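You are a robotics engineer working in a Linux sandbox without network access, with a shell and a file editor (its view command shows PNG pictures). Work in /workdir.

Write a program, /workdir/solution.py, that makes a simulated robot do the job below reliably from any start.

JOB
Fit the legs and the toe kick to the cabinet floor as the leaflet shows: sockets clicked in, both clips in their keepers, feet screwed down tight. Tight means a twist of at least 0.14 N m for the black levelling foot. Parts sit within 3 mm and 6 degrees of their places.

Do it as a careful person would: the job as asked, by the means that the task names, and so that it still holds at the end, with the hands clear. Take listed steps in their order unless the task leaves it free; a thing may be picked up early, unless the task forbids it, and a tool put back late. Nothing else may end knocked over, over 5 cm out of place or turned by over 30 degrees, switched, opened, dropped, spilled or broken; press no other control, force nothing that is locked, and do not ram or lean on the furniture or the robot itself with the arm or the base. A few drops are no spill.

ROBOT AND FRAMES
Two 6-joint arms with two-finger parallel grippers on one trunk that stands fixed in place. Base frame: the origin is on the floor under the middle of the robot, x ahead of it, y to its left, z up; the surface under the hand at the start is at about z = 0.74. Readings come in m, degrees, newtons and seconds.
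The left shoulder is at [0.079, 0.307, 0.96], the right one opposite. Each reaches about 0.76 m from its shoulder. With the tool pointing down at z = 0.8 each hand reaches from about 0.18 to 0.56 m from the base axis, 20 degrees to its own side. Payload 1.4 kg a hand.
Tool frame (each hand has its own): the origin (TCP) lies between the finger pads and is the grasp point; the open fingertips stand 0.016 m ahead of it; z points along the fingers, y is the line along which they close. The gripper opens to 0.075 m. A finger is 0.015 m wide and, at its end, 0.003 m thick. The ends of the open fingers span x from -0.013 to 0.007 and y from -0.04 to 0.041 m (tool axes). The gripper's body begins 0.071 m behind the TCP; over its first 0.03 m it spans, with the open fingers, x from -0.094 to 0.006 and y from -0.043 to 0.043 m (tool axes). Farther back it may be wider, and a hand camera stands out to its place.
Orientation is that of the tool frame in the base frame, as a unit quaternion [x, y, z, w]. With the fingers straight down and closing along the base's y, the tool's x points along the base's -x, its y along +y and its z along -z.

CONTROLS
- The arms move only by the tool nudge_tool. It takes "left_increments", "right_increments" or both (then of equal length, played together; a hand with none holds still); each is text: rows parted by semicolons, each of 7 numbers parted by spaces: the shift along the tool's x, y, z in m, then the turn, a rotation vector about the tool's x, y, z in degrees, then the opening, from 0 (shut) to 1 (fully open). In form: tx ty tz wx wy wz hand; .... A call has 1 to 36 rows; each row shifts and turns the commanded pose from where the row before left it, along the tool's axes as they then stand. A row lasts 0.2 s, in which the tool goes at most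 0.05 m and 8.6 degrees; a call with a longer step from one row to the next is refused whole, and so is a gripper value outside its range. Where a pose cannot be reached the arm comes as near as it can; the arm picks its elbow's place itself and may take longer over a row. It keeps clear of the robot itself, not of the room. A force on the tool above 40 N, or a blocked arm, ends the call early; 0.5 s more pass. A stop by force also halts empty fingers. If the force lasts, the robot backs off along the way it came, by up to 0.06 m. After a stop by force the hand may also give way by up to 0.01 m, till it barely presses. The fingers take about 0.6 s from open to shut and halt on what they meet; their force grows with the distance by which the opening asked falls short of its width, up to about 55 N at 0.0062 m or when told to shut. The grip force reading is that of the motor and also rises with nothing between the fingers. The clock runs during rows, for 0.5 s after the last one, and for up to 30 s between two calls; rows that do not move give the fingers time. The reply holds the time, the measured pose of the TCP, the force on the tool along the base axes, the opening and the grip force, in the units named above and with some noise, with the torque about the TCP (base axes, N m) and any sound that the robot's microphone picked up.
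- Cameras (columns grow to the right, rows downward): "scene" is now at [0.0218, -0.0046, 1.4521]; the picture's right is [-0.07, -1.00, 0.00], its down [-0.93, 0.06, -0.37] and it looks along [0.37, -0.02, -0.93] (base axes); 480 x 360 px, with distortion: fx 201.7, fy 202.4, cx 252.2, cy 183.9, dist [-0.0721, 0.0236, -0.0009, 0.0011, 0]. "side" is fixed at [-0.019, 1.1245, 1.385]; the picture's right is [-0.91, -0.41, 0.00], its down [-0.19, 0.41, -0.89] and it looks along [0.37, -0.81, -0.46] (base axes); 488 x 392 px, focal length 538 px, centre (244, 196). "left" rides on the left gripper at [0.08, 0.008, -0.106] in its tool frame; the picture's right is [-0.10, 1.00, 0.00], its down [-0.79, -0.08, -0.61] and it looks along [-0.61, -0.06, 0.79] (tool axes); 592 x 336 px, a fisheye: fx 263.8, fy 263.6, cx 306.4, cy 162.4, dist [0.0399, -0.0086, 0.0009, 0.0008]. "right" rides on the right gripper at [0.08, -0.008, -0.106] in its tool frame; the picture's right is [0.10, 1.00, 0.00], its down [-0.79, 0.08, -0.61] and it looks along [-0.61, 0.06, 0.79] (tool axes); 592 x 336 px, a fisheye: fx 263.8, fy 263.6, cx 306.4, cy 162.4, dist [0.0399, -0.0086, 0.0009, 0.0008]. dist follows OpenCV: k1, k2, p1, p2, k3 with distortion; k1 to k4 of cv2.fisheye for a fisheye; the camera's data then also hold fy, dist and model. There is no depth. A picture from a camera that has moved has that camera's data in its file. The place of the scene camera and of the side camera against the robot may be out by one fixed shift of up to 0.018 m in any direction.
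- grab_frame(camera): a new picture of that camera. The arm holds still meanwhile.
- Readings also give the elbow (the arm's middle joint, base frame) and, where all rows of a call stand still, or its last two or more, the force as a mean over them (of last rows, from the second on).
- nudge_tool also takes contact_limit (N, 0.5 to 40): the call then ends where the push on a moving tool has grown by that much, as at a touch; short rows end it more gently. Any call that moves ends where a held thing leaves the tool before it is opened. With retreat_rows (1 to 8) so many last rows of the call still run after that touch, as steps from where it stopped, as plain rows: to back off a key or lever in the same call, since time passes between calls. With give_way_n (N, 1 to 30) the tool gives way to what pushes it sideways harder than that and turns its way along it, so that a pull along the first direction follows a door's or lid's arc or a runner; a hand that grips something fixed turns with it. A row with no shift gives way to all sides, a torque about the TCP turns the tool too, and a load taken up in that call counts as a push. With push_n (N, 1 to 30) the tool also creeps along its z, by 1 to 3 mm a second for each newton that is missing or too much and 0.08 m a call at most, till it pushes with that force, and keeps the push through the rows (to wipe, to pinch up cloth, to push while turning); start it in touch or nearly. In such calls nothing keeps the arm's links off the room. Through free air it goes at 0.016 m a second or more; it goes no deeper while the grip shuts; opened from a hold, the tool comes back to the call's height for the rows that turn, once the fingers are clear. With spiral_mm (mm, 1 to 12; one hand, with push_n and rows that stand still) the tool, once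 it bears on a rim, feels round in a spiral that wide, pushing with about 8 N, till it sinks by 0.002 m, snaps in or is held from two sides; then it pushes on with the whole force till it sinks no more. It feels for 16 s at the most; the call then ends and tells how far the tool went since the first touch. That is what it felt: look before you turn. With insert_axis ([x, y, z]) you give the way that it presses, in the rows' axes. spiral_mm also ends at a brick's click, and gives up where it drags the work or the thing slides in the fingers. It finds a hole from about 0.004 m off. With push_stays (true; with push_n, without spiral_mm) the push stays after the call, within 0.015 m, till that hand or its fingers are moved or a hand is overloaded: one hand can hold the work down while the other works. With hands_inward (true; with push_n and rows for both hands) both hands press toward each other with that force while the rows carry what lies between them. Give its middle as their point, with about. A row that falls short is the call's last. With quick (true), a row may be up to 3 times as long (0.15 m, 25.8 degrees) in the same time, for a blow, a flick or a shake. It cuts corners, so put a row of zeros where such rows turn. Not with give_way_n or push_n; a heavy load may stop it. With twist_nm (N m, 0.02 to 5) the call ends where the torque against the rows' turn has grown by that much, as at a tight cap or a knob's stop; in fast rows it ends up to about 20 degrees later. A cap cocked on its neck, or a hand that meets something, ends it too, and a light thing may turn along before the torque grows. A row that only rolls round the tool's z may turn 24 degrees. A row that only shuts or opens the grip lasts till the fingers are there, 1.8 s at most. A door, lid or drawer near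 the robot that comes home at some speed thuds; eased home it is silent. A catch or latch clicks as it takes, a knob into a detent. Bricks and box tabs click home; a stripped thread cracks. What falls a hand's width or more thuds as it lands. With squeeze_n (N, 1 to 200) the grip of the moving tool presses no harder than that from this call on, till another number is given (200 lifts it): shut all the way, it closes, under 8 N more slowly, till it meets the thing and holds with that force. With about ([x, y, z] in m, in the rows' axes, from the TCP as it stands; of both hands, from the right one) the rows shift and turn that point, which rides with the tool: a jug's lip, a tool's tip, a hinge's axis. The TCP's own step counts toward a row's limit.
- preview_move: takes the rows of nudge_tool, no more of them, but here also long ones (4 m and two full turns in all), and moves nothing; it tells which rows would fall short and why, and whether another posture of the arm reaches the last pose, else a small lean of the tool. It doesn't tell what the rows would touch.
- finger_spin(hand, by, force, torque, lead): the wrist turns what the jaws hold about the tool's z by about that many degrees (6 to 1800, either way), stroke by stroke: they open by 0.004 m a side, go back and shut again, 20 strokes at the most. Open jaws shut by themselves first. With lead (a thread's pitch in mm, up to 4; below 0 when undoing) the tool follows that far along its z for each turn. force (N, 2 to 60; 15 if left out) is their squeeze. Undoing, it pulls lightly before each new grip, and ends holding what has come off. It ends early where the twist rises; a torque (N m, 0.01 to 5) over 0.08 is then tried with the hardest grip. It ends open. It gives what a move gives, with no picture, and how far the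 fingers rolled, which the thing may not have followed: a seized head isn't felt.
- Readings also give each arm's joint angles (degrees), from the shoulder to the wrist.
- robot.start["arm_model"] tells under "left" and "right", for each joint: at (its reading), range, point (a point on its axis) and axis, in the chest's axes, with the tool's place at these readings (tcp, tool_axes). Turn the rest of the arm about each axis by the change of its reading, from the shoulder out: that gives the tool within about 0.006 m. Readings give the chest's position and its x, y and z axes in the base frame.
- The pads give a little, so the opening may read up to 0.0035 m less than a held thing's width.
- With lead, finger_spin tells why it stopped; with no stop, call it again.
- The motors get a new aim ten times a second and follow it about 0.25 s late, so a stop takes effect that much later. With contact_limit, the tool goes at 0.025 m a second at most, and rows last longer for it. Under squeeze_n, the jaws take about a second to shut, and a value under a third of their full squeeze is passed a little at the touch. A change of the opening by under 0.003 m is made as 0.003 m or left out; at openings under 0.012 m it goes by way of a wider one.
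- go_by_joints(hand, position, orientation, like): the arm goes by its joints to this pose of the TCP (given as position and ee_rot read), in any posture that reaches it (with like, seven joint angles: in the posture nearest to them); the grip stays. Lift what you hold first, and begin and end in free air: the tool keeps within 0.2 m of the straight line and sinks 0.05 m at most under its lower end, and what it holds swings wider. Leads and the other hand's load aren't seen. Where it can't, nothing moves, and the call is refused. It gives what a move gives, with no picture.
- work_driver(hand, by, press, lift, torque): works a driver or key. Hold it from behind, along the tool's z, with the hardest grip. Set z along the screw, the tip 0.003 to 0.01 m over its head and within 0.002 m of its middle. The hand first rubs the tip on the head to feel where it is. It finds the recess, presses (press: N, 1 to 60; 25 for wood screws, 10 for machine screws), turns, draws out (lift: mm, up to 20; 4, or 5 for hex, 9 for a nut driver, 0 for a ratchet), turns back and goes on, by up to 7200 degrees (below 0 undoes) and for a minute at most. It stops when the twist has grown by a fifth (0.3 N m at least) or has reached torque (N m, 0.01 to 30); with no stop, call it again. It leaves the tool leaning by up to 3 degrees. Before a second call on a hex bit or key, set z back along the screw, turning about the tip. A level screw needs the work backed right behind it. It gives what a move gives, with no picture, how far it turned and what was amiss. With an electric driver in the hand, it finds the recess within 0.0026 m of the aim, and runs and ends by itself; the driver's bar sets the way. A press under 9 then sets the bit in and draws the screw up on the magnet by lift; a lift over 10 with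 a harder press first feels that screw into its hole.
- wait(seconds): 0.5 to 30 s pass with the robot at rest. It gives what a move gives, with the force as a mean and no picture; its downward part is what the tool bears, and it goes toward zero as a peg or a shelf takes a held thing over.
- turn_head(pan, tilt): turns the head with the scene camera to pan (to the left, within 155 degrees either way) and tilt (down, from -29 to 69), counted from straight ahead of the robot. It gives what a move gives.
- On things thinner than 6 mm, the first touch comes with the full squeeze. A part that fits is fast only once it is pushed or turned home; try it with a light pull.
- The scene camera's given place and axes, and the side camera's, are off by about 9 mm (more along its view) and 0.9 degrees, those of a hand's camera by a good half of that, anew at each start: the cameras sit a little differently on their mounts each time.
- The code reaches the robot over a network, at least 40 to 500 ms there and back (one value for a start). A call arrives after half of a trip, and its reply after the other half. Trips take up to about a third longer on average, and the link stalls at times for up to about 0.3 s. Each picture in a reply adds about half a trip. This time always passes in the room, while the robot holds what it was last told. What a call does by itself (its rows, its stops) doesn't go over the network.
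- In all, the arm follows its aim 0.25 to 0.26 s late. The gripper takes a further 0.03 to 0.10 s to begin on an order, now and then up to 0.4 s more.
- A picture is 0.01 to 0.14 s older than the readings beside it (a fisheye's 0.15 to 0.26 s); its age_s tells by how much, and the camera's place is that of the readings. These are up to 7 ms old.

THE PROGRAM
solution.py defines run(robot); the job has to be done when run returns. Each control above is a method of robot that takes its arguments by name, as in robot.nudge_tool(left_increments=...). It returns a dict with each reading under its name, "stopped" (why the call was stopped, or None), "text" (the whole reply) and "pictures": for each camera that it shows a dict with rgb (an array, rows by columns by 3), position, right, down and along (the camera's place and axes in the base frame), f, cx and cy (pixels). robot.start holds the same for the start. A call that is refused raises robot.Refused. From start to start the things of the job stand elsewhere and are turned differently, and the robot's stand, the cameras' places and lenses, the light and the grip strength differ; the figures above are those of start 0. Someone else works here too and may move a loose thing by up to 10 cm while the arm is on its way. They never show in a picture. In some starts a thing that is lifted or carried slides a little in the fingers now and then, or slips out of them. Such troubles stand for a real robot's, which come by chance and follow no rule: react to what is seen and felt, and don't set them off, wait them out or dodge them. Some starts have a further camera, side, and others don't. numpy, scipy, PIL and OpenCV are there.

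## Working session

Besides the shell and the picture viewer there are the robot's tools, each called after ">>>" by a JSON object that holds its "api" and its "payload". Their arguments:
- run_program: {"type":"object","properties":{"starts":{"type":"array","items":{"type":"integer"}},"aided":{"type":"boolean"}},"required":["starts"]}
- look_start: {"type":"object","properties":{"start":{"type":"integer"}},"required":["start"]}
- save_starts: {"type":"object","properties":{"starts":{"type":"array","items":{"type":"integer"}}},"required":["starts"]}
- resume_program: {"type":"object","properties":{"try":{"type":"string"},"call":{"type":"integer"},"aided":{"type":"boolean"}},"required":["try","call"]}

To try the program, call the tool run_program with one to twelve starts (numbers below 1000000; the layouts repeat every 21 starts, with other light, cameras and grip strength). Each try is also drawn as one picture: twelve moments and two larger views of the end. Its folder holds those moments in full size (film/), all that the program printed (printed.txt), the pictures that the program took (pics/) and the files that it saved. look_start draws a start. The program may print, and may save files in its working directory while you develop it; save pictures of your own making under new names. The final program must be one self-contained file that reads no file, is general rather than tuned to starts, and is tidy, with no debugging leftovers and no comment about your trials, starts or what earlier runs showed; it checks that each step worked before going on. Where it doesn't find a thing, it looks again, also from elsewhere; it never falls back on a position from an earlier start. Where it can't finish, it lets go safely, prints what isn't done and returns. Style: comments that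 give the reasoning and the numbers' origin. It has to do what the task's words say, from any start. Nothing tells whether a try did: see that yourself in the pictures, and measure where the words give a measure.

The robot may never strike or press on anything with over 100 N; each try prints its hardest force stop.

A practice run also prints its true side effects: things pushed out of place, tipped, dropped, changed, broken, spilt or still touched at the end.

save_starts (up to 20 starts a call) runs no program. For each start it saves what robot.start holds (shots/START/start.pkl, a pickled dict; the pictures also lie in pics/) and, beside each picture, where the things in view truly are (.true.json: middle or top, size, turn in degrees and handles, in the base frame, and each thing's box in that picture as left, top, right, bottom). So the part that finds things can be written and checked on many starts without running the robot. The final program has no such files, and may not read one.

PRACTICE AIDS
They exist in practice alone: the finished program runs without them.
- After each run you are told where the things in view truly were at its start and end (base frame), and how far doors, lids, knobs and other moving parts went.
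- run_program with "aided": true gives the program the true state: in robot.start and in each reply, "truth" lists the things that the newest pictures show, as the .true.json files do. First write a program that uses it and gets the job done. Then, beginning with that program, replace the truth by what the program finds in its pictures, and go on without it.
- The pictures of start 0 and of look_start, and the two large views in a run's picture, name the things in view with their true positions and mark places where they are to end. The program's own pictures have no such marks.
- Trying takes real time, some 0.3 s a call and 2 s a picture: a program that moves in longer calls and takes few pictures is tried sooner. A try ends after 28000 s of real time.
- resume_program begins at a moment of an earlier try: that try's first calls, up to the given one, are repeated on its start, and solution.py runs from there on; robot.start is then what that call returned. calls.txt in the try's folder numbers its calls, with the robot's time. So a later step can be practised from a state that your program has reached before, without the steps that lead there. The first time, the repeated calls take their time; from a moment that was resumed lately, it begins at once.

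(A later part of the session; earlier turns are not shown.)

```bash
cd /workdir && cat src/p1_geometry.py src/p2_shapes.py
```

```text
"""Fit sockets, legs, toe kick, clips and feet to a cabinet floor panel.

The joints are soft and their readings are off by degrees, while the fits leave a millimetre or
two. So every pose that matters is measured in a hand camera, by laying the outline of a solid
model on the picture: the part before it is taken, the part in the fingers, and its seat. The
panel, whose holes make a good target, calibrates arms and cameras as the work goes on.

Lengths are in metres, angles in degrees (twists: radians), poses are 4 x 4 matrices.
"""
import itertools

import cv2
import numpy as np
from scipy.spatial import ConvexHull
from scipy.spatial.transform import Rotation

cv2.setNumThreads(1)

TABLE = 0.74
UP = np.array([0.0, 0.0, 1.0])


class Trouble(Exception):
    """A step went wrong; the message says what was seen or felt."""


# ---------------------------------------------------------------------------------- geometry

def mm(*values):
    return np.array(values, float) / 1000


def norm(v):
    return np.linalg.norm(v, axis=-1)


def unit(v):
    return v / (norm(v)[..., None] + 1e-12)


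def shift(p):
    p = np.asarray(p, float)
    M = np.tile(np.eye(4), p.shape[:-1] + (1, 1))
    M[..., :3, 3] = p
    return M


def rot(axis, degrees):
    """Turn about the x, y or z axis (0, 1, 2); an array of angles gives a stack."""
    a = np.radians(degrees)
    i, j = (axis + 1) % 3, (axis + 2) % 3
    M = np.tile(np.eye(4), np.shape(a) + (1, 1))
    M[..., i, i] = M[..., j, j] = np.cos(a)
    M[..., j, i] = np.sin(a)
    M[..., i, j] = -np.sin(a)
    return M


def inverse(M):
    N = np.array(M)
    N[..., :3, :3] = np.swapaxes(M[..., :3, :3], -1, -2)
    N[..., :3, 3] = -(N[..., :3, :3] @ M[..., :3, 3:])[..., 0]
    return N


def carry(M, points):
    """Points of frame M in M's parent frame; a stack of poses gives a stack of clouds."""
    moved = np.asarray(points) @ np.swapaxes(M[..., :3, :3], -1, -2)
    return moved + (M[:3, 3] if M.ndim == 2 else M[..., None, :3, 3])


def twist(d):
    """The pose of a small motion: three shifts, then a rotation vector."""
    M = shift(d[:3])
    M[:3, :3] = cv2.Rodrigues(np.array(d[3:], float))[0]
    return M


def untwist(M):
    return np.r_[M[:3, 3], Rotation.from_matrix(M[:3, :3]).as_rotvec()]


def gap(A, B):
    """Distance and angle between two poses."""
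    d = untwist(inverse(A) @ B)
    return norm(d[:3]), np.degrees(norm(d[3:]))


def between(A, B, count):
    """Poses on the straight way from A to B, without A."""
    d = untwist(inverse(A) @ B)
    return [A @ twist(d * k / count) for k in range(1, count + 1)]


def spread(millimetres, degrees):
    """Covariance of a twist from its standard deviations."""
    return np.diag(np.r_[np.broadcast_to(millimetres, 3) / 1000,
                         np.radians(np.broadcast_to(degrees, 3))] ** 2)


def spread_in(cov, X):
    """The covariance of a frame's twist, as that of a body fixed at X in this frame."""
    N = inverse(X)
    A = np.kron(np.eye(2), N[:3, :3])
    A[:3, 3:] = np.cross(N[:3, 3], N[:3, :3].T).T
    return A @ cov @ A.T


def upright(X):
    """The level frame at X's origin that has the base's axes, seen from X."""
    return inverse(X) @ shift(X[:3, 3])


def tilt(X):
    return np.degrees(np.arccos(np.clip(X[..., 2, 2], -1, 1)))


# -------------------------------------------------------------------------------- kinematics
# Link lengths and ranges are those of robot.start["arm_model"]. The six joints that move are
# counted alike for both arms: azimuth, shoulder, elbow, wrist pitch, wrist yaw and roll.

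SIDES = {"left": 1, "right": -1}
UPPER_ARM, FOREARM, WRIST_LINK = 0.264, np.hypot(0.245, 0.06), 0.074
ELBOW_KINK = np.degrees(np.arctan2(0.06, 0.245))
WRIST_TO_TCP = np.array([0.044, 0.0, 0.1663])
JOINT_LOW = np.array([-148, -88, ELBOW_KINK, -88, -88, -118])
JOINT_HIGH = np.array([148, 118, 175, 88, 88, 118])
DOWN = rot(1, 180)


def shoulder(side):
    return np.array([0.06, 0.3 * side, 0.96])


def hand_pose(point, heading, pitch):
    """Tool at a point, fingers down and then swung up by pitch toward the heading."""
    return shift(point) @ rot(2, heading) @ rot(1, -np.asarray(pitch)) @ DOWN


def arm_chain(side, q):
    """Elbow, wrist pitch axis, wrist centre and tool pose for joint angles q."""
    q = np.asarray(q, float)
    pitch = 180 - q[..., 1:4].sum(-1)
    a = np.radians(np.stack([q[..., 1], q[..., 1] + q[..., 2] - ELBOW_KINK, 180 - pitch], -1))
    links = np.array([UPPER_ARM, FOREARM, WRIST_LINK])
    out, up = 0.02 + np.cumsum(links * np.sin(a), -1), np.cumsum(links * np.cos(a), -1)
    azimuth = np.radians(q[..., :1])
    points = shoulder(side) + np.stack([out * np.cos(azimuth), out * np.sin(azimuth), up], -1)
    tool = (shift(points[..., 2, :]) @ rot(2, q[..., 0]) @ rot(1, -pitch) @ rot(0, q[..., 4])
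            @ rot(2, q[..., 5]) @ DOWN @ shift(WRIST_TO_TCP))
    return points, tool


def tool_at(side, q):
    return arm_chain(side, q)[1]


def joints_for(side, M):
    """Elbow-up joint angles for tool poses; the elbow reads under its range when out of reach."""
    R = M[..., :3, :3]
    w = M[..., :3, 3] - R @ WRIST_TO_TCP - shoulder(side)
    azimuth = np.arctan2(w[..., 1], w[..., 0])
    c, s = np.cos(azimuth)[..., None], np.sin(azimuth)[..., None]
    ahead, across = c * R[..., 0, :] + s * R[..., 1, :], c * R[..., 1, :] - s * R[..., 0, :]
    pitch = np.arctan2(ahead[..., 2], -R[..., 2, 2])
    out = norm(w[..., :2]) - 0.02 - WRIST_LINK * np.sin(pitch)
    up = w[..., 2] + WRIST_LINK * np.cos(pitch)
    cosine = (out ** 2 + up ** 2 - UPPER_ARM ** 2 - FOREARM ** 2) / (2 * UPPER_ARM * FOREARM)
    bend = np.arccos(np.clip(cosine, -1, 1))
    lift = np.arctan2(out, up) - np.arctan2(FOREARM * np.sin(bend),
                                            UPPER_ARM + FOREARM * np.cos(bend))
    elbow = bend + np.radians(ELBOW_KINK) - np.maximum(cosine - 1, 0)
    return np.degrees(np.stack([azimuth, lift, elbow, np.pi - pitch - lift - elbow,
                                np.arcsin(np.clip(across[..., 2], -1, 1)),
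                                np.arctan2(-across[..., 0], across[..., 1])], -1))


def joint_room(q):
    """Degrees to the nearest end of a range. The last degrees of the elbow add no reach,
    so they count less."""
    room = np.minimum(q - JOINT_LOW, JOINT_HIGH - q)
    return (room * [1, 1, 0.4, 1, 1, 1]).min(-1)


def jacobian(side, q, point):
    """Shift of a point of the tool and turn of the tool (base axes) for a radian of each joint."""
    M = tool_at(side, q)
    moved = tool_at(side, q + np.degrees(1e-5) * np.eye(6))
    turned = moved[:, :3, :3] @ M[:3, :3].T
    return np.vstack([(carry(moved, [point])[:, 0] - carry(M, point)).T,
                      turned[:, 2, 1], turned[:, 0, 2], turned[:, 1, 0]]) / 1e-5


# ------------------------------------------------------------------------------------ solids
# Each solid can be hit by rays and can list the edges that it shows to an eye.

MAT, WOOD, BLACK, GREY, BLUE, BROWN, WHITE, FINGER = range(8)


def line(a, b, step):
    count = max(1, int(norm(b - a) / step))
    return a + np.outer((np.arange(count) + 0.5) / count, b - a), np.tile(unit(b - a), (count, 1))


def circle(centre, radius, step, u=np.eye(3)[0], v=np.eye(3)[1]):
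    a = np.linspace(0, 2 * np.pi, max(12, int(2 * np.pi * radius / step)), endpoint=False)[:, None]
    return centre + radius * (np.cos(a) * u + np.sin(a) * v), np.cos(a) * v - np.sin(a) * u


class Convex:
    def __init__(self, corners, stuff):
        hull = ConvexHull(corners)
        faces = hull.equations
        self.stuff = stuff
        self.planes = faces[np.unique(faces.round(5) + 0.0, axis=0, return_index=True)[1]]
        self.lines = [corners[np.intersect1d(hull.simplices[i], hull.simplices[j])]
                      for i in range(len(faces)) for j in hull.neighbors[i]
                      if i < j and faces[i, :3] @ faces[j, :3] < 0.97]
        # Points along the edges too, as the fisheye bends long ones.
        self.points = np.vstack([corners] + [line(a, b, 0.03)[0] for a, b in self.lines])

    def hit(self, eye, rays):
        slope = rays @ self.planes[:, :3].T
        slope[np.abs(slope) < 1e-9] = 1e-9
        t = -(self.planes[:, :3] @ eye + self.planes[:, 3]) / slope
        entries = np.where(slope < 0, t, -np.inf)
        entry = entries.max(1)
        struck = (entry > 0) & (entry < np.where(slope > 0, t, np.inf).min(1))
        return np.where(struck, entry, np.inf), self.planes[entries.argmax(1), :3]

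    def edges(self, eye, step):
        return [line(a, b, step) for a, b in self.lines]


def box(x, y, z, stuff):
    """A box between pairs of bounds in mm."""
    return Convex(mm(*itertools.product(x, y, z)), stuff)


class Tube:
    """An upright cylinder, perhaps with a bore (mm)."""

    def __init__(self, xy, radius, z, stuff, bore=0):
        self.centre, self.z, self.stuff = mm(*xy, 0), mm(*z), stuff
        self.radius, self.bore = mm(radius, bore)
        self.points = np.vstack([circle(self.centre + h * UP, self.radius, 0.007)[0]
                                 for h in self.z])

    def hit(self, eye, rays):
        eye = eye - self.centre
        t = (self.z[int(eye[2] > self.z[1])] - eye[2]) / (rays[:, 2] + 1e-12)
        off = norm(eye[:2] + t[:, None] * rays[:, :2])
        t = np.where((t > 0) & (off <= self.radius) & (off >= self.bore), t, np.inf)
        normal = np.tile(np.sign(eye[2] - self.z[1]) * UP, (len(rays), 1))
        a, b = (rays[:, :2] ** 2).sum(1) + 1e-12, rays[:, :2] @ eye[:2]
        for radius, side in ((self.radius, -1), (self.bore, 1))[:1 + (self.bore > 0)]:
            square = b * b - a * (eye[:2] @ eye[:2] - radius ** 2)
            wall = (side * np.sqrt(np.maximum(square, 0)) - b) / a
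            p = eye + wall[:, None] * rays
            m = (square > 0) & (wall > 0) & (wall < t) & (p[:, 2] >= self.z[0]) \
                & (p[:, 2] <= self.z[1])
            t[m], normal[m] = wall[m], -side * p[m] * [1, 1, 0] / radius
        return t, normal

    def edges(self, eye, step):
        ends = self.centre + np.outer(self.z, UP)
        if self.z[1] - self.z[0] < 0.001:
            return [circle(ends[1], self.radius, step)]
        found = [circle(end, self.radius, step) for end in ends]
        if self.bore:
            found += [circle(end, self.bore, step) for end in ends]
        v = (eye - self.centre)[:2]
        if norm(v) > self.radius:
            for a in np.arctan2(v[1], v[0]) + np.array([1, -1]) * np.arccos(self.radius / norm(v)):
                found.append(line(*(ends + self.radius * np.array([np.cos(a), np.sin(a), 0])), step))
        return found


class Ball:
    def __init__(self, centre, radius, stuff):
        self.centre, self.radius, self.stuff = mm(*centre), radius / 1000, stuff
        self.points = self.centre + self.radius * np.vstack([np.eye(3), -np.eye(3)])

    def hit(self, eye, rays):
        eye = eye - self.centre
        b = rays @ eye
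        square = b * b - eye @ eye + self.radius ** 2
        t = -b - np.sqrt(np.maximum(square, 0))
        return np.where((square > 0) & (t > 0), t, np.inf), (eye + t[:, None] * rays) / self.radius

    def edges(self, eye, step):
        w = unit(eye - self.centre)
        u = unit(np.cross(w, [0.01, 0.02, 1]))
        return [circle(self.centre, self.radius, step, u, np.cross(w, u))]


class Shape:
    """Solids that belong together. Looks gives how far each colour class speaks for it."""

    def __init__(self, solids, looks):
        self.solids = solids
        self.looks = np.array([looks.get(k, 0) for k in range(FINGER)], np.float32)
        self.points = np.vstack([s.points for s in solids])
        self.middle = (self.points.min(0) + self.points.max(0)) / 2
        self.radius = norm(self.points - self.middle).max()


def cast(bodies, rays):
    """Distance, stuff, body number and normal of what rays from the origin meet first."""
    depth, normal = np.full(len(rays), 9.0), -rays
    stuff, who = np.full(len(rays), MAT), np.full(len(rays), -1)
    for i, (shape, X) in enumerate(bodies):
        c = carry(X, shape.middle)
        near = np.flatnonzero(c @ c - np.maximum(rays @ c, 0) ** 2 < shape.radius ** 2
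                              if c @ c > shape.radius ** 2 else np.ones(len(rays)))
        if len(near):
            eye, local = inverse(X)[:3, 3], rays[near] @ X[:3, :3]
            for solid in shape.solids:
                t, n = solid.hit(eye, local)
                m = t < depth[near]
                j = near[m]
                depth[j], stuff[j], who[j], normal[j] = t[m], solid.stuff, i, n[m] @ X[:3, :3].T
    return depth, stuff, who, normal


# ------------------------------------------------------------------------------------- parts
# Sizes in mm, measured in close pictures. Origins: the panel's top, the underside of the
# socket's plate, and the lower end of leg, foot, clip and board, each as it is when fitted.

PANEL_THICKNESS = 0.018
SOCKET_PLACES = [(x, y) for y in (80, -45) for x in (-130, 130)]
DARK = {BLACK: 1, BROWN: 0.7, GREY: 0.6}

# The long edge on the toe kick's side has a dark band.
PANEL = Shape([box((-190, 190), (-119.5, 120), (-18, 0), WOOD),
               box((-190, 190), (-120, -119.5), (-18, -0.05), BLACK)]
              + [Tube((x + peg, y), 4.5, (-0.5, 0.05), BLACK)
                 for x, y in SOCKET_PLACES for peg in (-24, 24)], {WOOD: 1})
SOCKET = Shape([box((-34.8, 34.8), (-21.8, 21.8), (0, 4.5), BLACK)]
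               + [box(*sides[::order], (4.5, 22), BLACK) for order in (1, -1)
                  for sides in (((-21, 21), (13.2, 21)), ((-21, 21), (-21, -13.2)))]
               + [Tube((x, 0), 4, (-7, 0), BLACK) for x in (-24, 24)]
               + [Ball((x, 0, -7), 4, BLACK) for x in (-24, 24)], DARK)
LEG = Shape([box((-11, 11), (-11, 11), (0, 16), GREY), Tube((0, 0), 15.9, (16, 77.7), GREY, 10.4)],
            {GREY: 1, BLACK: 0.6, WHITE: 0.3})
FOOT = Shape([Tube((0, 0), 9.3, (0, 17.5), BLACK), Tube((0, 0), 23.3, (17.5, 31.3), BLACK)], DARK)
CLIP = Shape([Tube((0, 0), 21.3, (0, 20), BLUE, 16.5), box((-10.2, 10.2), (-42.8, -18), (15.5, 20), BLUE),
              box((-10.2, 10.2), (-42.8, -38.5), (0, 15.5), BLUE)], {BLUE: 1})
# Brown front and top, bare back with a loop, the keeper, for each front leg.
BOARD = Shape([box((-190, 190), (-7.3, 7.8), (0, 84.5), WOOD),
               box((-190, 190), (-7.8, -7.3), (0, 85), BROWN),
               box((-190, 190), (-7.8, 7.8), (84.5, 85), BROWN)]
              + [box(np.add(x, span), y, (18, 32), BLACK) for x in (-130, 130)
                 for span, y in (((-14, 14), (7.8, 10.5)), ((-14, 14), (18, 20.5)),
                                 ((-14, -11.5), (8, 20)), ((11.5, 14), (8, 20)))],
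              {BROWN: 1, BLACK: 0.8, WOOD: 1})

# A finger is a wedge: (z, back x, front x, thickness) of its sections, in the tool frame.
FINGER_SECTIONS = [(16.5, 2, 4, 3.4), (12.5, -9.5, 4.4, 3.8), (-13, -26, 7, 6.5),
                   (-45, -47, 10.3, 16), (-57, -62, 11.5, 20), (-66, -92, 12, 21)]


def finger(side, sections):
    rings = [[(x, side * y, z) for x in (back, front) for y in (0, thick)]
             for z, back, front, thick in sections]
    return [Convex(mm(*itertools.chain(*rings[k:k + 3])), FINGER)
            for k in range(0, len(rings) - 1, 2)]


HAND_LOOKS = {BLACK: 1, GREY: 1, BROWN: 0.7}
FINGERS = {side: Shape(finger(side, FINGER_SECTIONS[:5]), HAND_LOOKS) for side in (1, -1)}
# Wider than the real housing: what lies near its outline is left out of all fits.
HOUSING = Shape([box((-94, 14), (-68, 68), (-130, -53), FINGER)], HAND_LOOKS)


def finger_pair(width):
    """Both fingers as one shape, to find the camera's place on its mount."""
    return Shape([Convex(s.points + [0, side * width / 2, 0], FINGER)
                  for side in FINGERS for s in FINGERS[side].solids], HAND_LOOKS)
```

```bash
cd /workdir && cat src/p3_vision.py src/p4_kinds.py
```

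```text
# ---------------------------------------------------------------------------------- pictures
# A tone is log brightness, log red/green and log blue/green. Counted from the tone of the
# green mat it hardly changes with light or camera. Middle and width of each class, measured:

TONES = np.array([[0, 0, 0], [0.45, 0.29, -0.18], [-0.85, 0.115, 0.135], [0, 0.11, 0.14],
                  [-0.4, -0.33, 0.52], [-0.5, 0.24, 0.11], [0.9, 0.13, 0.12], [-0.5, 0.115, 0.135]])
TONE_WIDTHS = np.array([[0.5, 0.05, 0.05], [0.5, 0.06, 0.08], [0.4, 0.05, 0.05], [0.35, 0.05, 0.05],
                        [0.7, 0.14, 0.13], [0.45, 0.05, 0.05], [0.3, 0.05, 0.06]])
# Colour differences are small but steady, so they weigh more in an edge than brightness.
TONE_WEIGHT = np.array([1, 2.5, 2], np.float32)
# Blur and rounded edges make every part look smaller by so many pixels all round.
ROUNDED = 0.35


def lookup(image, uv):
    """The image's values at an array of points."""
    flat = uv.reshape(-1, 2).astype(np.float32)
    rows = np.vstack([flat, np.zeros((-len(flat) % 512, 2), np.float32)]).reshape(-1, 512, 2)
    values = cv2.remap(image, rows, None, cv2.INTER_LINEAR, borderMode=cv2.BORDER_REPLICATE)
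    return values.reshape((-1,) + image.shape[2:])[:len(flat)].reshape(uv.shape[:-1] + image.shape[2:])


def disc(radius):
    return cv2.getStructuringElement(cv2.MORPH_ELLIPSE, (2 * radius + 1,) * 2)


class View:
    """A picture with its lens. Given is the camera's pose as told, pose as calibrated."""

    def __init__(self, picture, mat=None):
        self.rgb = picture["rgb"].astype(np.float32)
        self.size = np.array(self.rgb.shape[1::-1])
        self.focal = np.array([picture["f"], picture.get("fy", picture["f"])])
        self.centre = np.array([picture["cx"], picture["cy"]])
        self.fisheye = picture.get("model") == "fisheye"
        self.dist = np.array(picture.get("dist", np.zeros(5)), float)
        u, _, vt = np.linalg.svd(np.c_[picture["right"], picture["down"], picture["along"]])
        self.given = shift(picture["position"])
        self.given[:3, :3] = u @ vt
        self.pose = self.given

        logs = np.log(cv2.GaussianBlur(self.rgb, (0, 0), 0.6) + 8)
        tone = np.stack([logs.mean(-1), logs[..., 0] - logs[..., 1], logs[..., 2] - logs[..., 1]], -1)
        self.tone = tone * TONE_WEIGHT
        tone[..., 1:] = cv2.GaussianBlur(tone[..., 1:], (0, 0), 0.7)
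        red, blue = tone[::3, ::3, 1], tone[::3, ::3, 2]
        green = (red + blue < -0.14) & (np.abs(red - blue) < 0.22)
        # Close to the panel too little of the mat shows; then the camera's last value serves.
        self.mat = np.median(tone[::3, ::3][green], 0) if mat is None or green.mean() > 0.06 else mat
        tone -= self.mat
        odds = np.stack([-((tone - t.astype(np.float32)) ** 2) @ (0.5 / w ** 2).astype(np.float32)
                         for t, w in zip(TONES, TONE_WIDTHS)])
        odds = np.exp(np.maximum(odds - odds.max(0), -30))
        self.classes = odds / odds.sum(0)
        self.cache = {}

    def likeness(self, shape):
        return np.tensordot(shape.looks, self.classes, 1)

    def layers(self, shape, blur):
        """Tone, and likeness to the shape's colour as a fourth layer."""
        key = (shape.looks.tobytes(), blur)
        if key not in self.cache:
            self.cache[key] = (cv2.GaussianBlur(self.layers(shape, 0), (0, 0), blur) if blur
                               else np.dstack([self.tone, self.likeness(shape)]))
        return self.cache[key]

    def pixels(self, points):
        """Where points of the camera's frame show."""
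        k, xy = self.dist, points[..., :2]
        if self.fisheye:
            r = norm(xy) + 1e-12
            a = np.arctan2(r, points[..., 2])
            flat = xy * (a * np.polyval([*k[3::-1], 1], np.minimum(a * a, 2)) / r)[..., None]
        else:
            xy = xy / np.maximum(points[..., 2:], 0.05)
            r2 = np.minimum((xy ** 2).sum(-1, keepdims=True), 2.5)
            flat = xy * (np.polyval([k[4], k[1], k[0], 1], r2) + 2 * xy @ k[[3, 2], None]) \
                + r2 * k[[3, 2]]
        return flat * self.focal + self.centre

    def rays(self, uv):
        """Unit rays through pixels, in the camera's frame."""
        wanted = (uv - self.centre) / self.focal
        flat = wanted
        for _ in range(6):
            r = norm(flat)[..., None] + 1e-12
            ray = np.concatenate([flat * np.sin(r) / r, np.cos(r)] if self.fisheye
                                 else [flat, np.ones_like(r)], -1)
            flat = flat + wanted - (self.pixels(ray) - self.centre) / self.focal
        return unit(ray)

    def show(self, points):
        """Where points of the base frame show."""
        return self.pixels(carry(inverse(self.pose), points))

    def on_level(self, uv, z):
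        """Where the rays through pixels meet a level plane."""
        rays = self.rays(uv) @ self.pose[:3, :3].T
        return self.pose[:3, 3] + rays * (z - self.pose[2, 3]) / np.minimum(rays[..., 2:], -0.02)

    def inside(self, uv, margin=4):
        within = np.all((uv > margin) & (uv < self.size - 1 - margin), -1)
        # The fisheye's picture circle ends about 290 px from its centre.
        return within & (norm(uv - self.centre) < 289 - margin) if self.fisheye else within

    def silhouette(self, shape, X, corner=(0, 0), size=None):
        """Mask of a shape at X (camera frame), in the whole picture or a window of it."""
        mask = np.zeros(tuple(self.size if size is None else size)[::-1], np.uint8)
        for solid in shape.solids:
            points = carry(X, solid.points)
            uv = self.pixels(points[points[:, 2] > 0]) - corner
            if len(uv) > 2:
                cv2.fillConvexPoly(mask, cv2.convexHull(np.round(uv * 8).astype(np.int32)), 1, shift=3)
        return mask

    def cover(self, bodies, margin):
        """Mask of what the bodies cover, with a margin of some pixels."""
        if "rays" not in self.cache:
            self.cache["rays"] = self.rays(np.dstack(np.meshgrid(*(np.arange(0.5, n, 2) for n in self.size))))
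        rays = self.cache["rays"]
        mask = np.uint8(cast(bodies, rays.reshape(-1, 3))[2] >= 0).reshape(rays.shape[:2])
        return cv2.dilate(np.kron(mask, np.ones((2, 2), np.uint8)), disc(margin)) > 0


class Outline:
    """Points on the edges that a shape at X (camera frame) shows among other bodies."""

    def __init__(self, view, shape, X, others, clear):
        R, eye = X[:3, :3], inverse(X)[:3, 3]
        step = max(2 * norm(carry(X, shape.middle)) / view.focal[0], shape.radius / 70)
        runs = [run for solid in shape.solids for run in solid.edges(eye, step)]
        local, tangent = (np.vstack(part) for part in zip(*runs))
        points = carry(X, local)
        uv = view.pixels(points)
        m = view.inside(uv) & (points[:, 2] > 0.02)
        local, tangent, points, uv = local[m], tangent[m], points[m], uv[m]
        along = (view.pixels(points + 1e-4 * tangent @ R.T) - uv) / 1e-4
        weight = np.minimum(norm(along) * step / 2, 2)
        along = unit(along)
        across = along[:, ::-1] * [1, -1]

        # A ray just to either side tells whether the edge is seen, and what meets there.
        rays = view.rays(np.vstack([uv + across / 4, uv - across / 4]))
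        depth, stuff, who, normal = (a.reshape((2, len(uv)) + a.shape[1:])
                                     for a in cast([(shape, X), *others], rays))
        distance = norm(points)
        pixel = distance / view.focal[0]
        same = stuff[0] == stuff[1]
        seen = (depth.min(0) > distance - 4 * pixel) \
            & ((who == 0) & (np.abs(depth - distance) < 6 * pixel)).any(0) \
            & ~(same & ((normal[0] * normal[1]).sum(-1) > 0.9) & (np.ptp(depth, axis=0) < 0.004))
        # What stands in front is not known exactly, so keep some pixels clear of it.
        k = np.flatnonzero(seen)
        around = np.vstack([uv[k] + clear * v[k] for v in (across, -across, along, -along)])
        seen[k] = cast(others, view.rays(around))[0].reshape(4, -1).min(0) > distance[k] - 0.004

        # Against the unknown background the shape's own colour has to end; between two known
        # stuffs the tone has to step their way; at a crease any step will do, but counts less.
        contrast = (TONES[stuff[0]] - TONES[stuff[1]]) * TONE_WEIGHT
        self.inward = ((who[1] < 0).astype(float) - (who[0] < 0))[seen]
        self.own = ((who[0] == 0).astype(float) - (who[1] == 0))[seen]
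        self.signed = (norm(contrast) > 0.55)[seen] & (self.inward == 0)
        self.contrast = unit(contrast)[seen]
        self.weight = weight[seen] * np.where(self.signed | (self.inward != 0), 1, 0.4)
        self.uv, self.across, self.local = uv[seen], across[seen], local[seen]
        # How each point moves in the picture with a twist of the shape.
        slide = np.stack([view.pixels(points[seen] + 1e-5 * axis) - self.uv for axis in R.T], -1) / 1e-5
        self.motion = np.concatenate([slide, np.cross(self.local[:, None], slide)], -1)
        self.normal_motion = np.einsum("ni,nik->nk", self.across, self.motion)

    def evidence(self, steps, some=slice(None)):
        """How well steps of the four layers, across the edge, suit the points."""
        size = norm(steps[..., :3])
        signed = 1.5 * (steps[..., :3] * self.contrast[some]).sum(-1) - 0.5 * size
        inward = self.inward[some]
        return np.where(inward != 0, size * np.clip(3 * steps[..., 3] * inward, 0, 1),
                        np.where(self.signed[some], np.maximum(signed, 0), size))

    def snap(self, view, shape, reach):
        """Offset to the best edge within reach of each point, and its strength from 0 to 1."""
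        at = np.arange(-reach - 1, reach + 1.01, 0.25)
        uv = self.uv + at[:, None, None] * self.across
        along = self.across[:, ::-1] * [1, -1]

        def steps(image):
            profile = sum(lookup(image, uv + k * along) for k in (-1, 0, 1)) / 3
            return profile[8:] - profile[:-8]

        at, e = at[4:-4, None], self.evidence(steps(view.layers(shape, 0)))
        peak = np.zeros(e.shape, bool)
        peak[1:-1] = (e[1:-1] >= e[:-2]) & (e[1:-1] > e[2:])
        value = peak * e / (e + 0.15) * np.exp(-0.5 * (at / reach) ** 2)
        best = value.argmax(0), np.arange(len(self.uv))
        # The logarithm pulls an edge to its dark side, so the place comes from plain values.
        plain = steps(view.rgb)
        plain = (plain * unit(plain[best])).sum(-1) * (np.abs(at - at[best[0], 0]) < 1.01)
        top = np.maximum(plain - 0.7 * plain.max(0), 0) + 1e-9
        offset = (top * at).sum(0) / top.sum(0) - ROUNDED * self.own
        return offset, (value[best] > 0) * e[best] ** 2 / (e[best] ** 2 + 0.012)


class Fit:
    """The pose X (camera frame) near a guess at which a shape's outline suits the picture.

    Quality is the share of the outline that lies on edges, support that share's length in
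    points, info the inverse covariance that the picture alone gives.
    """

    def __init__(self, view, shape, guess, cov, others=(), clear=2, seed=0):
        self.view, self.shape, self.guess, self.others, self.clear = view, shape, guess, others, clear
        values, vectors = np.linalg.eigh(cov)
        # The search runs in z, which is counted in standard deviations of the guess.
        self.scale = vectors * np.sqrt(np.maximum(values, 0))
        self.quality = self.support = self.score = 0
        self.info = np.zeros((6, 6))
        if self.move(np.zeros(6)) and self.search(np.random.default_rng(seed)):
            self.refine()

    def move(self, z):
        self.z, self.X = z, self.guess @ twist(self.scale @ z)
        self.outline = Outline(self.view, self.shape, self.X, self.others, self.clear)
        return len(self.outline.uv) >= 10

    def search(self, rng):
        """Random search, coarse to fine, on ever less blurred pictures."""
        o = self.outline
        moves = o.normal_motion @ self.scale
        values, axes = np.linalg.eigh(moves.T @ (moves * o.weight[:, None]) / o.weight.sum())
        pixels = np.sqrt(np.maximum(values, 1e-9))
        reach, count = 1.3 * pixels[-1], 800
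        while reach > 1:
            o = self.outline
            blur = float(np.clip(np.round(reach / 2) / 2, 1, 4))
            image = self.view.layers(self.shape, blur)
            some = slice(None, None, 1 + len(o.uv) // 150)
            motion, side = (o.motion[some] @ self.scale).reshape(-1, 6).T, blur * o.across[some]

            def value(dz):
                uv = o.uv[some] + (dz @ motion).reshape(len(dz), -1, 2)
                e = o.evidence(lookup(image, uv + side) - lookup(image, uv - side), some)
                return (e / (e + 0.25)) @ o.weight[some] / o.weight[some].sum() \
                    - 0.004 * ((self.z + dz) ** 2).sum(1)

            width = np.minimum(1.2, reach / pixels) * (pixels > blur / 2)
            tries = np.vstack([np.zeros(6), rng.normal(size=(count, 6)) * width @ axes.T])
            for narrow in (1, 0.5):
                best = tries[np.argsort(-value(tries))[:6]]
                near = rng.normal(size=(180, 6)) * np.minimum(width, narrow * blur / pixels) @ axes.T
                tries = np.vstack([best, np.repeat(best, 30, 0) + near])
            if not self.move(self.z + tries[value(tries).argmax()]):
                return False
            reach, count = reach / 3, 250
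        return True

    def refine(self):
        """Robust least squares on the distances to the nearest edges."""
        for reach in (2.5, 1.75, 1.75):
            o = self.outline
            offset, strength = o.snap(self.view, self.shape, reach)
            moves, dz = o.normal_motion @ self.scale, np.zeros(6)
            for width in (1.5, 1, 0.7, 0.7):
                w = 1.5 * o.weight * strength / (1 + ((offset - moves @ dz) / width) ** 2) ** 2
                dz = np.linalg.solve(moves.T @ (moves * w[:, None]) + np.eye(6),
                                     moves.T @ (w * offset) - self.z)
            if reach < 2 and np.abs(moves @ dz).max() < 0.4:
                self.z = self.z + dz
                self.X = self.guess @ twist(self.scale @ self.z)
                break
            if not self.move(self.z + dz):
                return
        self.support = o.weight @ (strength * np.exp(-0.5 * ((offset - moves @ dz) / 0.8) ** 2))
        self.quality = self.support / o.weight.sum()
        self.score = self.quality - 0.003 * self.z @ self.z
        self.info = o.normal_motion.T @ (o.normal_motion * w[:, None])

    def colours(self):
        """Of the pixels that the shape should cover: the share that has its colours, the share
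        that nothing hides, and how much of their shading its faces explain."""
        view, shape = self.view, self.shape
        uv = np.argwhere(view.silhouette(shape, self.X))[:, ::-1]
        uv = uv[view.inside(uv)]
        uv = uv[::1 + len(uv) // 900]
        rays = view.rays(uv.astype(float))
        depth, stuff, who, normal = cast([(shape, self.X)], rays)
        seen = (who == 0) & (depth < cast(self.others, rays)[0] + 0.002)
        if seen.sum() < 8:
            return 0, 0, 0
        classes, tone = (layer[uv[seen, 1], uv[seen, 0]] for layer in (view.classes.transpose(1, 2, 0), view.tone))
        # Only where the shape has several stuffs does it matter which lies where.
        right = np.where(stuff[seen] == WOOD, classes[:, WOOD] + 0.4 * classes[:, BROWN],
                         classes @ shape.looks - shape.looks[WOOD] * classes[:, WOOD])
        # Pixels on the outline are mixed with the background and say nothing of the shading.
        pure = (right > 0.9) & (cv2.erode(view.silhouette(shape, self.X), disc(2))[uv[seen, 1], uv[seen, 0]] > 0)
        faces, light = np.c_[normal[seen][pure], np.ones(pure.sum())], tone[pure, 0]
        shading = 1 - (light - faces @ np.linalg.lstsq(faces, light, rcond=None)[0]).var() / (light.var() + 1e-4) \
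            if pure.sum() > 30 else 0
        return right.mean(), seen.sum() / (who == 0).sum(), shading

    def narrowed(self, cov):
        """What is left of a covariance after this fit; neighbouring points share their errors."""
        return np.linalg.solve(cov @ self.info / 3 + np.eye(6), cov)


def best_fit(view, shape, guess, cov, others=(), clear=2, enough=0.62):
    """A fit that is repeated with other random draws unless it is plainly good."""
    fits = []
    while len(fits) < 3 and not (fits and max(f.score for f in fits) > enough):
        fits.append(Fit(view, shape, guess, cov, others, clear, seed=len(fits)))
    return max(fits, key=lambda f: f.score)


# ------------------------------------------------------------------------------------ grasps

# The middle of the pads' last 16 mm, in the tool frame: this point goes on the part.
PAD = mm(-2, 0, 8)
FULL_OPENING = 0.075


def grid(x, y, z, step):
    """Points that fill a box (mm)."""
    axes = [np.linspace(a, b, int(np.ceil(abs(b - a) / step)) + 1) for a, b in (x, y, z)]
    return mm(*itertools.product(*axes))


def finger_points():
    """Points on a finger's outside, closer together toward the tip."""
    sections = np.array(FINGER_SECTIONS)[::-1]
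    rings = []
    for z in (16.5, 12.5, 7, 0, -9, -20, -32, -45, -57, -66):
        back, front, thick = (np.interp(z, sections[:, 0], sections[:, k]) for k in (1, 2, 3))
        rings.append(grid((back, front), (0, thick), (z, z), 7 if z > -10 else 22))
    return np.vstack(rings)


FINGER_POINTS = finger_points()
# Housing, wrist motors, and the camera (a 24 mm cube, on either side) with its stalk.
BODY_POINTS = np.vstack([grid((-94, 12), (-46, 46), (-101, -68), 36),
                         grid((-80, -8), (-36, 36), (-195, -125), 36),
                         grid((-120, -120), (-30, 30), (-195, -140), 60),
                         grid((30, 60), (0, 0), (-110, -110), 15),
                         carry(shift(mm(80, 0, -106)) @ rot(1, -37.5),
                               grid((-12, 12), (-20, 20), (-24, 0), 24))])


def hand_points(opening):
    one = FINGER_POINTS + [0, opening / 2, 0]
    return np.vstack([one, one * [1, -1, 1], BODY_POINTS])


class Kind:
    """A kind of part: how it can lie and how it can be held.

    Order: how many turns about its z leave it the same (24 stands for round).
    Stroke: how far it goes down from its first touch to its seat (mm).
    Rests: (turn from upright, period of its heading, how unusual it is).
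    Pinches: (heading of the closing line, point between the pads in mm, width in mm, cost);
    those that cost more than 1 are too weak for fitting and serve to bring a part nearer.
    """

    def __init__(self, name, shape, count, order, stroke, rests, pinches):
        self.name, self.shape, self.count, self.stroke = name, shape, count, stroke / 1000
        self.alike = rot(2, np.arange(order) * 360 / order)
        self.rests = [(shift(-carry(R, shape.points)[:, 2].min() * UP) @ R, period, unusual)
                      for R, period, unusual in rests]
        self.points = np.vstack([run[0] for solid in shape.solids
                                 for run in solid.edges(UP, max(0.008, shape.radius / 12))])
        hulls = [ConvexHull(solid.points).equations for solid in shape.solids]
        grasps, widths, costs = [], [], []
        for (heading, point, width, cost), flip in itertools.product(pinches, (0, 180)):
            if (heading + flip) % 360 >= 360 / order:
                continue
            # Every way round the closing line on which the hand itself is clear of the part.
            ring = hand_pose(mm(*point), heading + flip - 90, np.arange(-180, 180, 7.5)) @ shift(-PAD)
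            cloud = carry(ring, hand_points(width / 1000 + 0.004))
            inside = [(cloud @ h[:, :3].T + h[:, 3]).max(-1).min(-1) < 0.0007 for h in hulls]
            for grasp in ring[~np.any(inside, 0)]:
                grasps.append(grasp)
                widths.append(width / 1000)
                costs.append(cost)
        self.grasps, self.widths, self.costs = np.array(grasps), np.array(widths), np.array(costs)

    def poses(self, step):
        """Its resting poses on a level at the origin, each with how unusual it is."""
        return [(rot(2, heading) @ R, unusual) for R, period, unusual in self.rests
                for heading in np.arange(0, period, step)]


LEVEL = np.eye(4)
# A socket balances on its pegs or leans on them and the plate's edge, by 31 degrees.
SOCKETS = Kind("socket", SOCKET, 4, 2, 11,
               [(LEVEL, 180, 0), (rot(0, 31), 360, 0.02), (rot(0, 92), 360, 0.08), (rot(0, 180), 180, 0.08)],
               [(0, (0, 0, 18), 42.4, 0), (90, (0, 0, 17), 42.4, 0.3)]
               + [(0, (0, y, 18), 42.4, 3) for y in (-14, 14)]
               + [(90, (x, 0, 18), 42.4, 3) for x in (-14, 14)])
LEGS = Kind("leg", LEG, 4, 4, 16,
            [(LEVEL, 90, 0), (rot(0, 180), 90, 0.08)]
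            + [(rot(0, 90) @ rot(2, roll), 360, 0.08) for roll in (0, 30, 60)],
            [(heading, (0, 0, 56), 32, 0) for heading in range(0, 90, 15)])
# A foot stands on its stud, or leans on stud and rim by 45 degrees.
FEET = Kind("foot", FOOT, 4, 24, 14.6,
            [(LEVEL, 1, 0), (rot(0, 45), 360, 0.05), (rot(0, 90), 360, 0.08), (rot(0, 180), 1, 0.1)],
            [(0, (0, 0, 24.5), 47.6, 0)])
CLIPS = Kind("clip", CLIP, 2, 1, 62,
             [(LEVEL, 360, 0), (rot(0, 180), 360, 0.08)]
             + [(rot(1, 90 * side) @ rot(2, 15 * side), 360, 0.08) for side in (1, -1)],
             [(heading, (0, 0, 12.5), 42.6, abs(heading) / 60) for heading in range(-45, 46, 15)]
             + [(0, (0, -36, 13), 20, 2)])
BOARDS = Kind("toe kick", BOARD, 1, 1, 0,
              [(LEVEL, 360, 0)],
              [(90, (x, 0, z), 16, abs(x) / 40 + (z - 60) / 60) for x in (-24, -12, 0, 12, 24) for z in (60, 72)])
SMALL_KINDS = (SOCKETS, LEGS, FEET, CLIPS)


class Thing:
    """A part. X is its pose in its holder: the base (None), a hand or the panel."""

    def __init__(self, kind, X, cov, seen_from):
        self.kind, self.X, self.cov, self.holder = kind, X, cov, None
        self.seen_from, self.seen_in = seen_from, None

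    @property
    def pose(self):
        return self.X if self.holder is None else self.holder.pose @ self.X

    @property
    def middle(self):
        return carry(self.pose, self.kind.shape.middle)

    @property
    def heading(self):
        return np.degrees(np.arctan2(self.pose[1, 0], self.pose[0, 0]))

    @property
    def tip(self):
        """Its lower end, in its holder's frame."""
        return carry(self.X, self.kind.shape.points[:, 2].min() * UP)

    def put(self, pose):
        self.X = pose if self.holder is None else inverse(self.holder.pose) @ pose

    def hand_to(self, holder):
        pose, self.holder = self.pose, holder
        self.put(pose)
```

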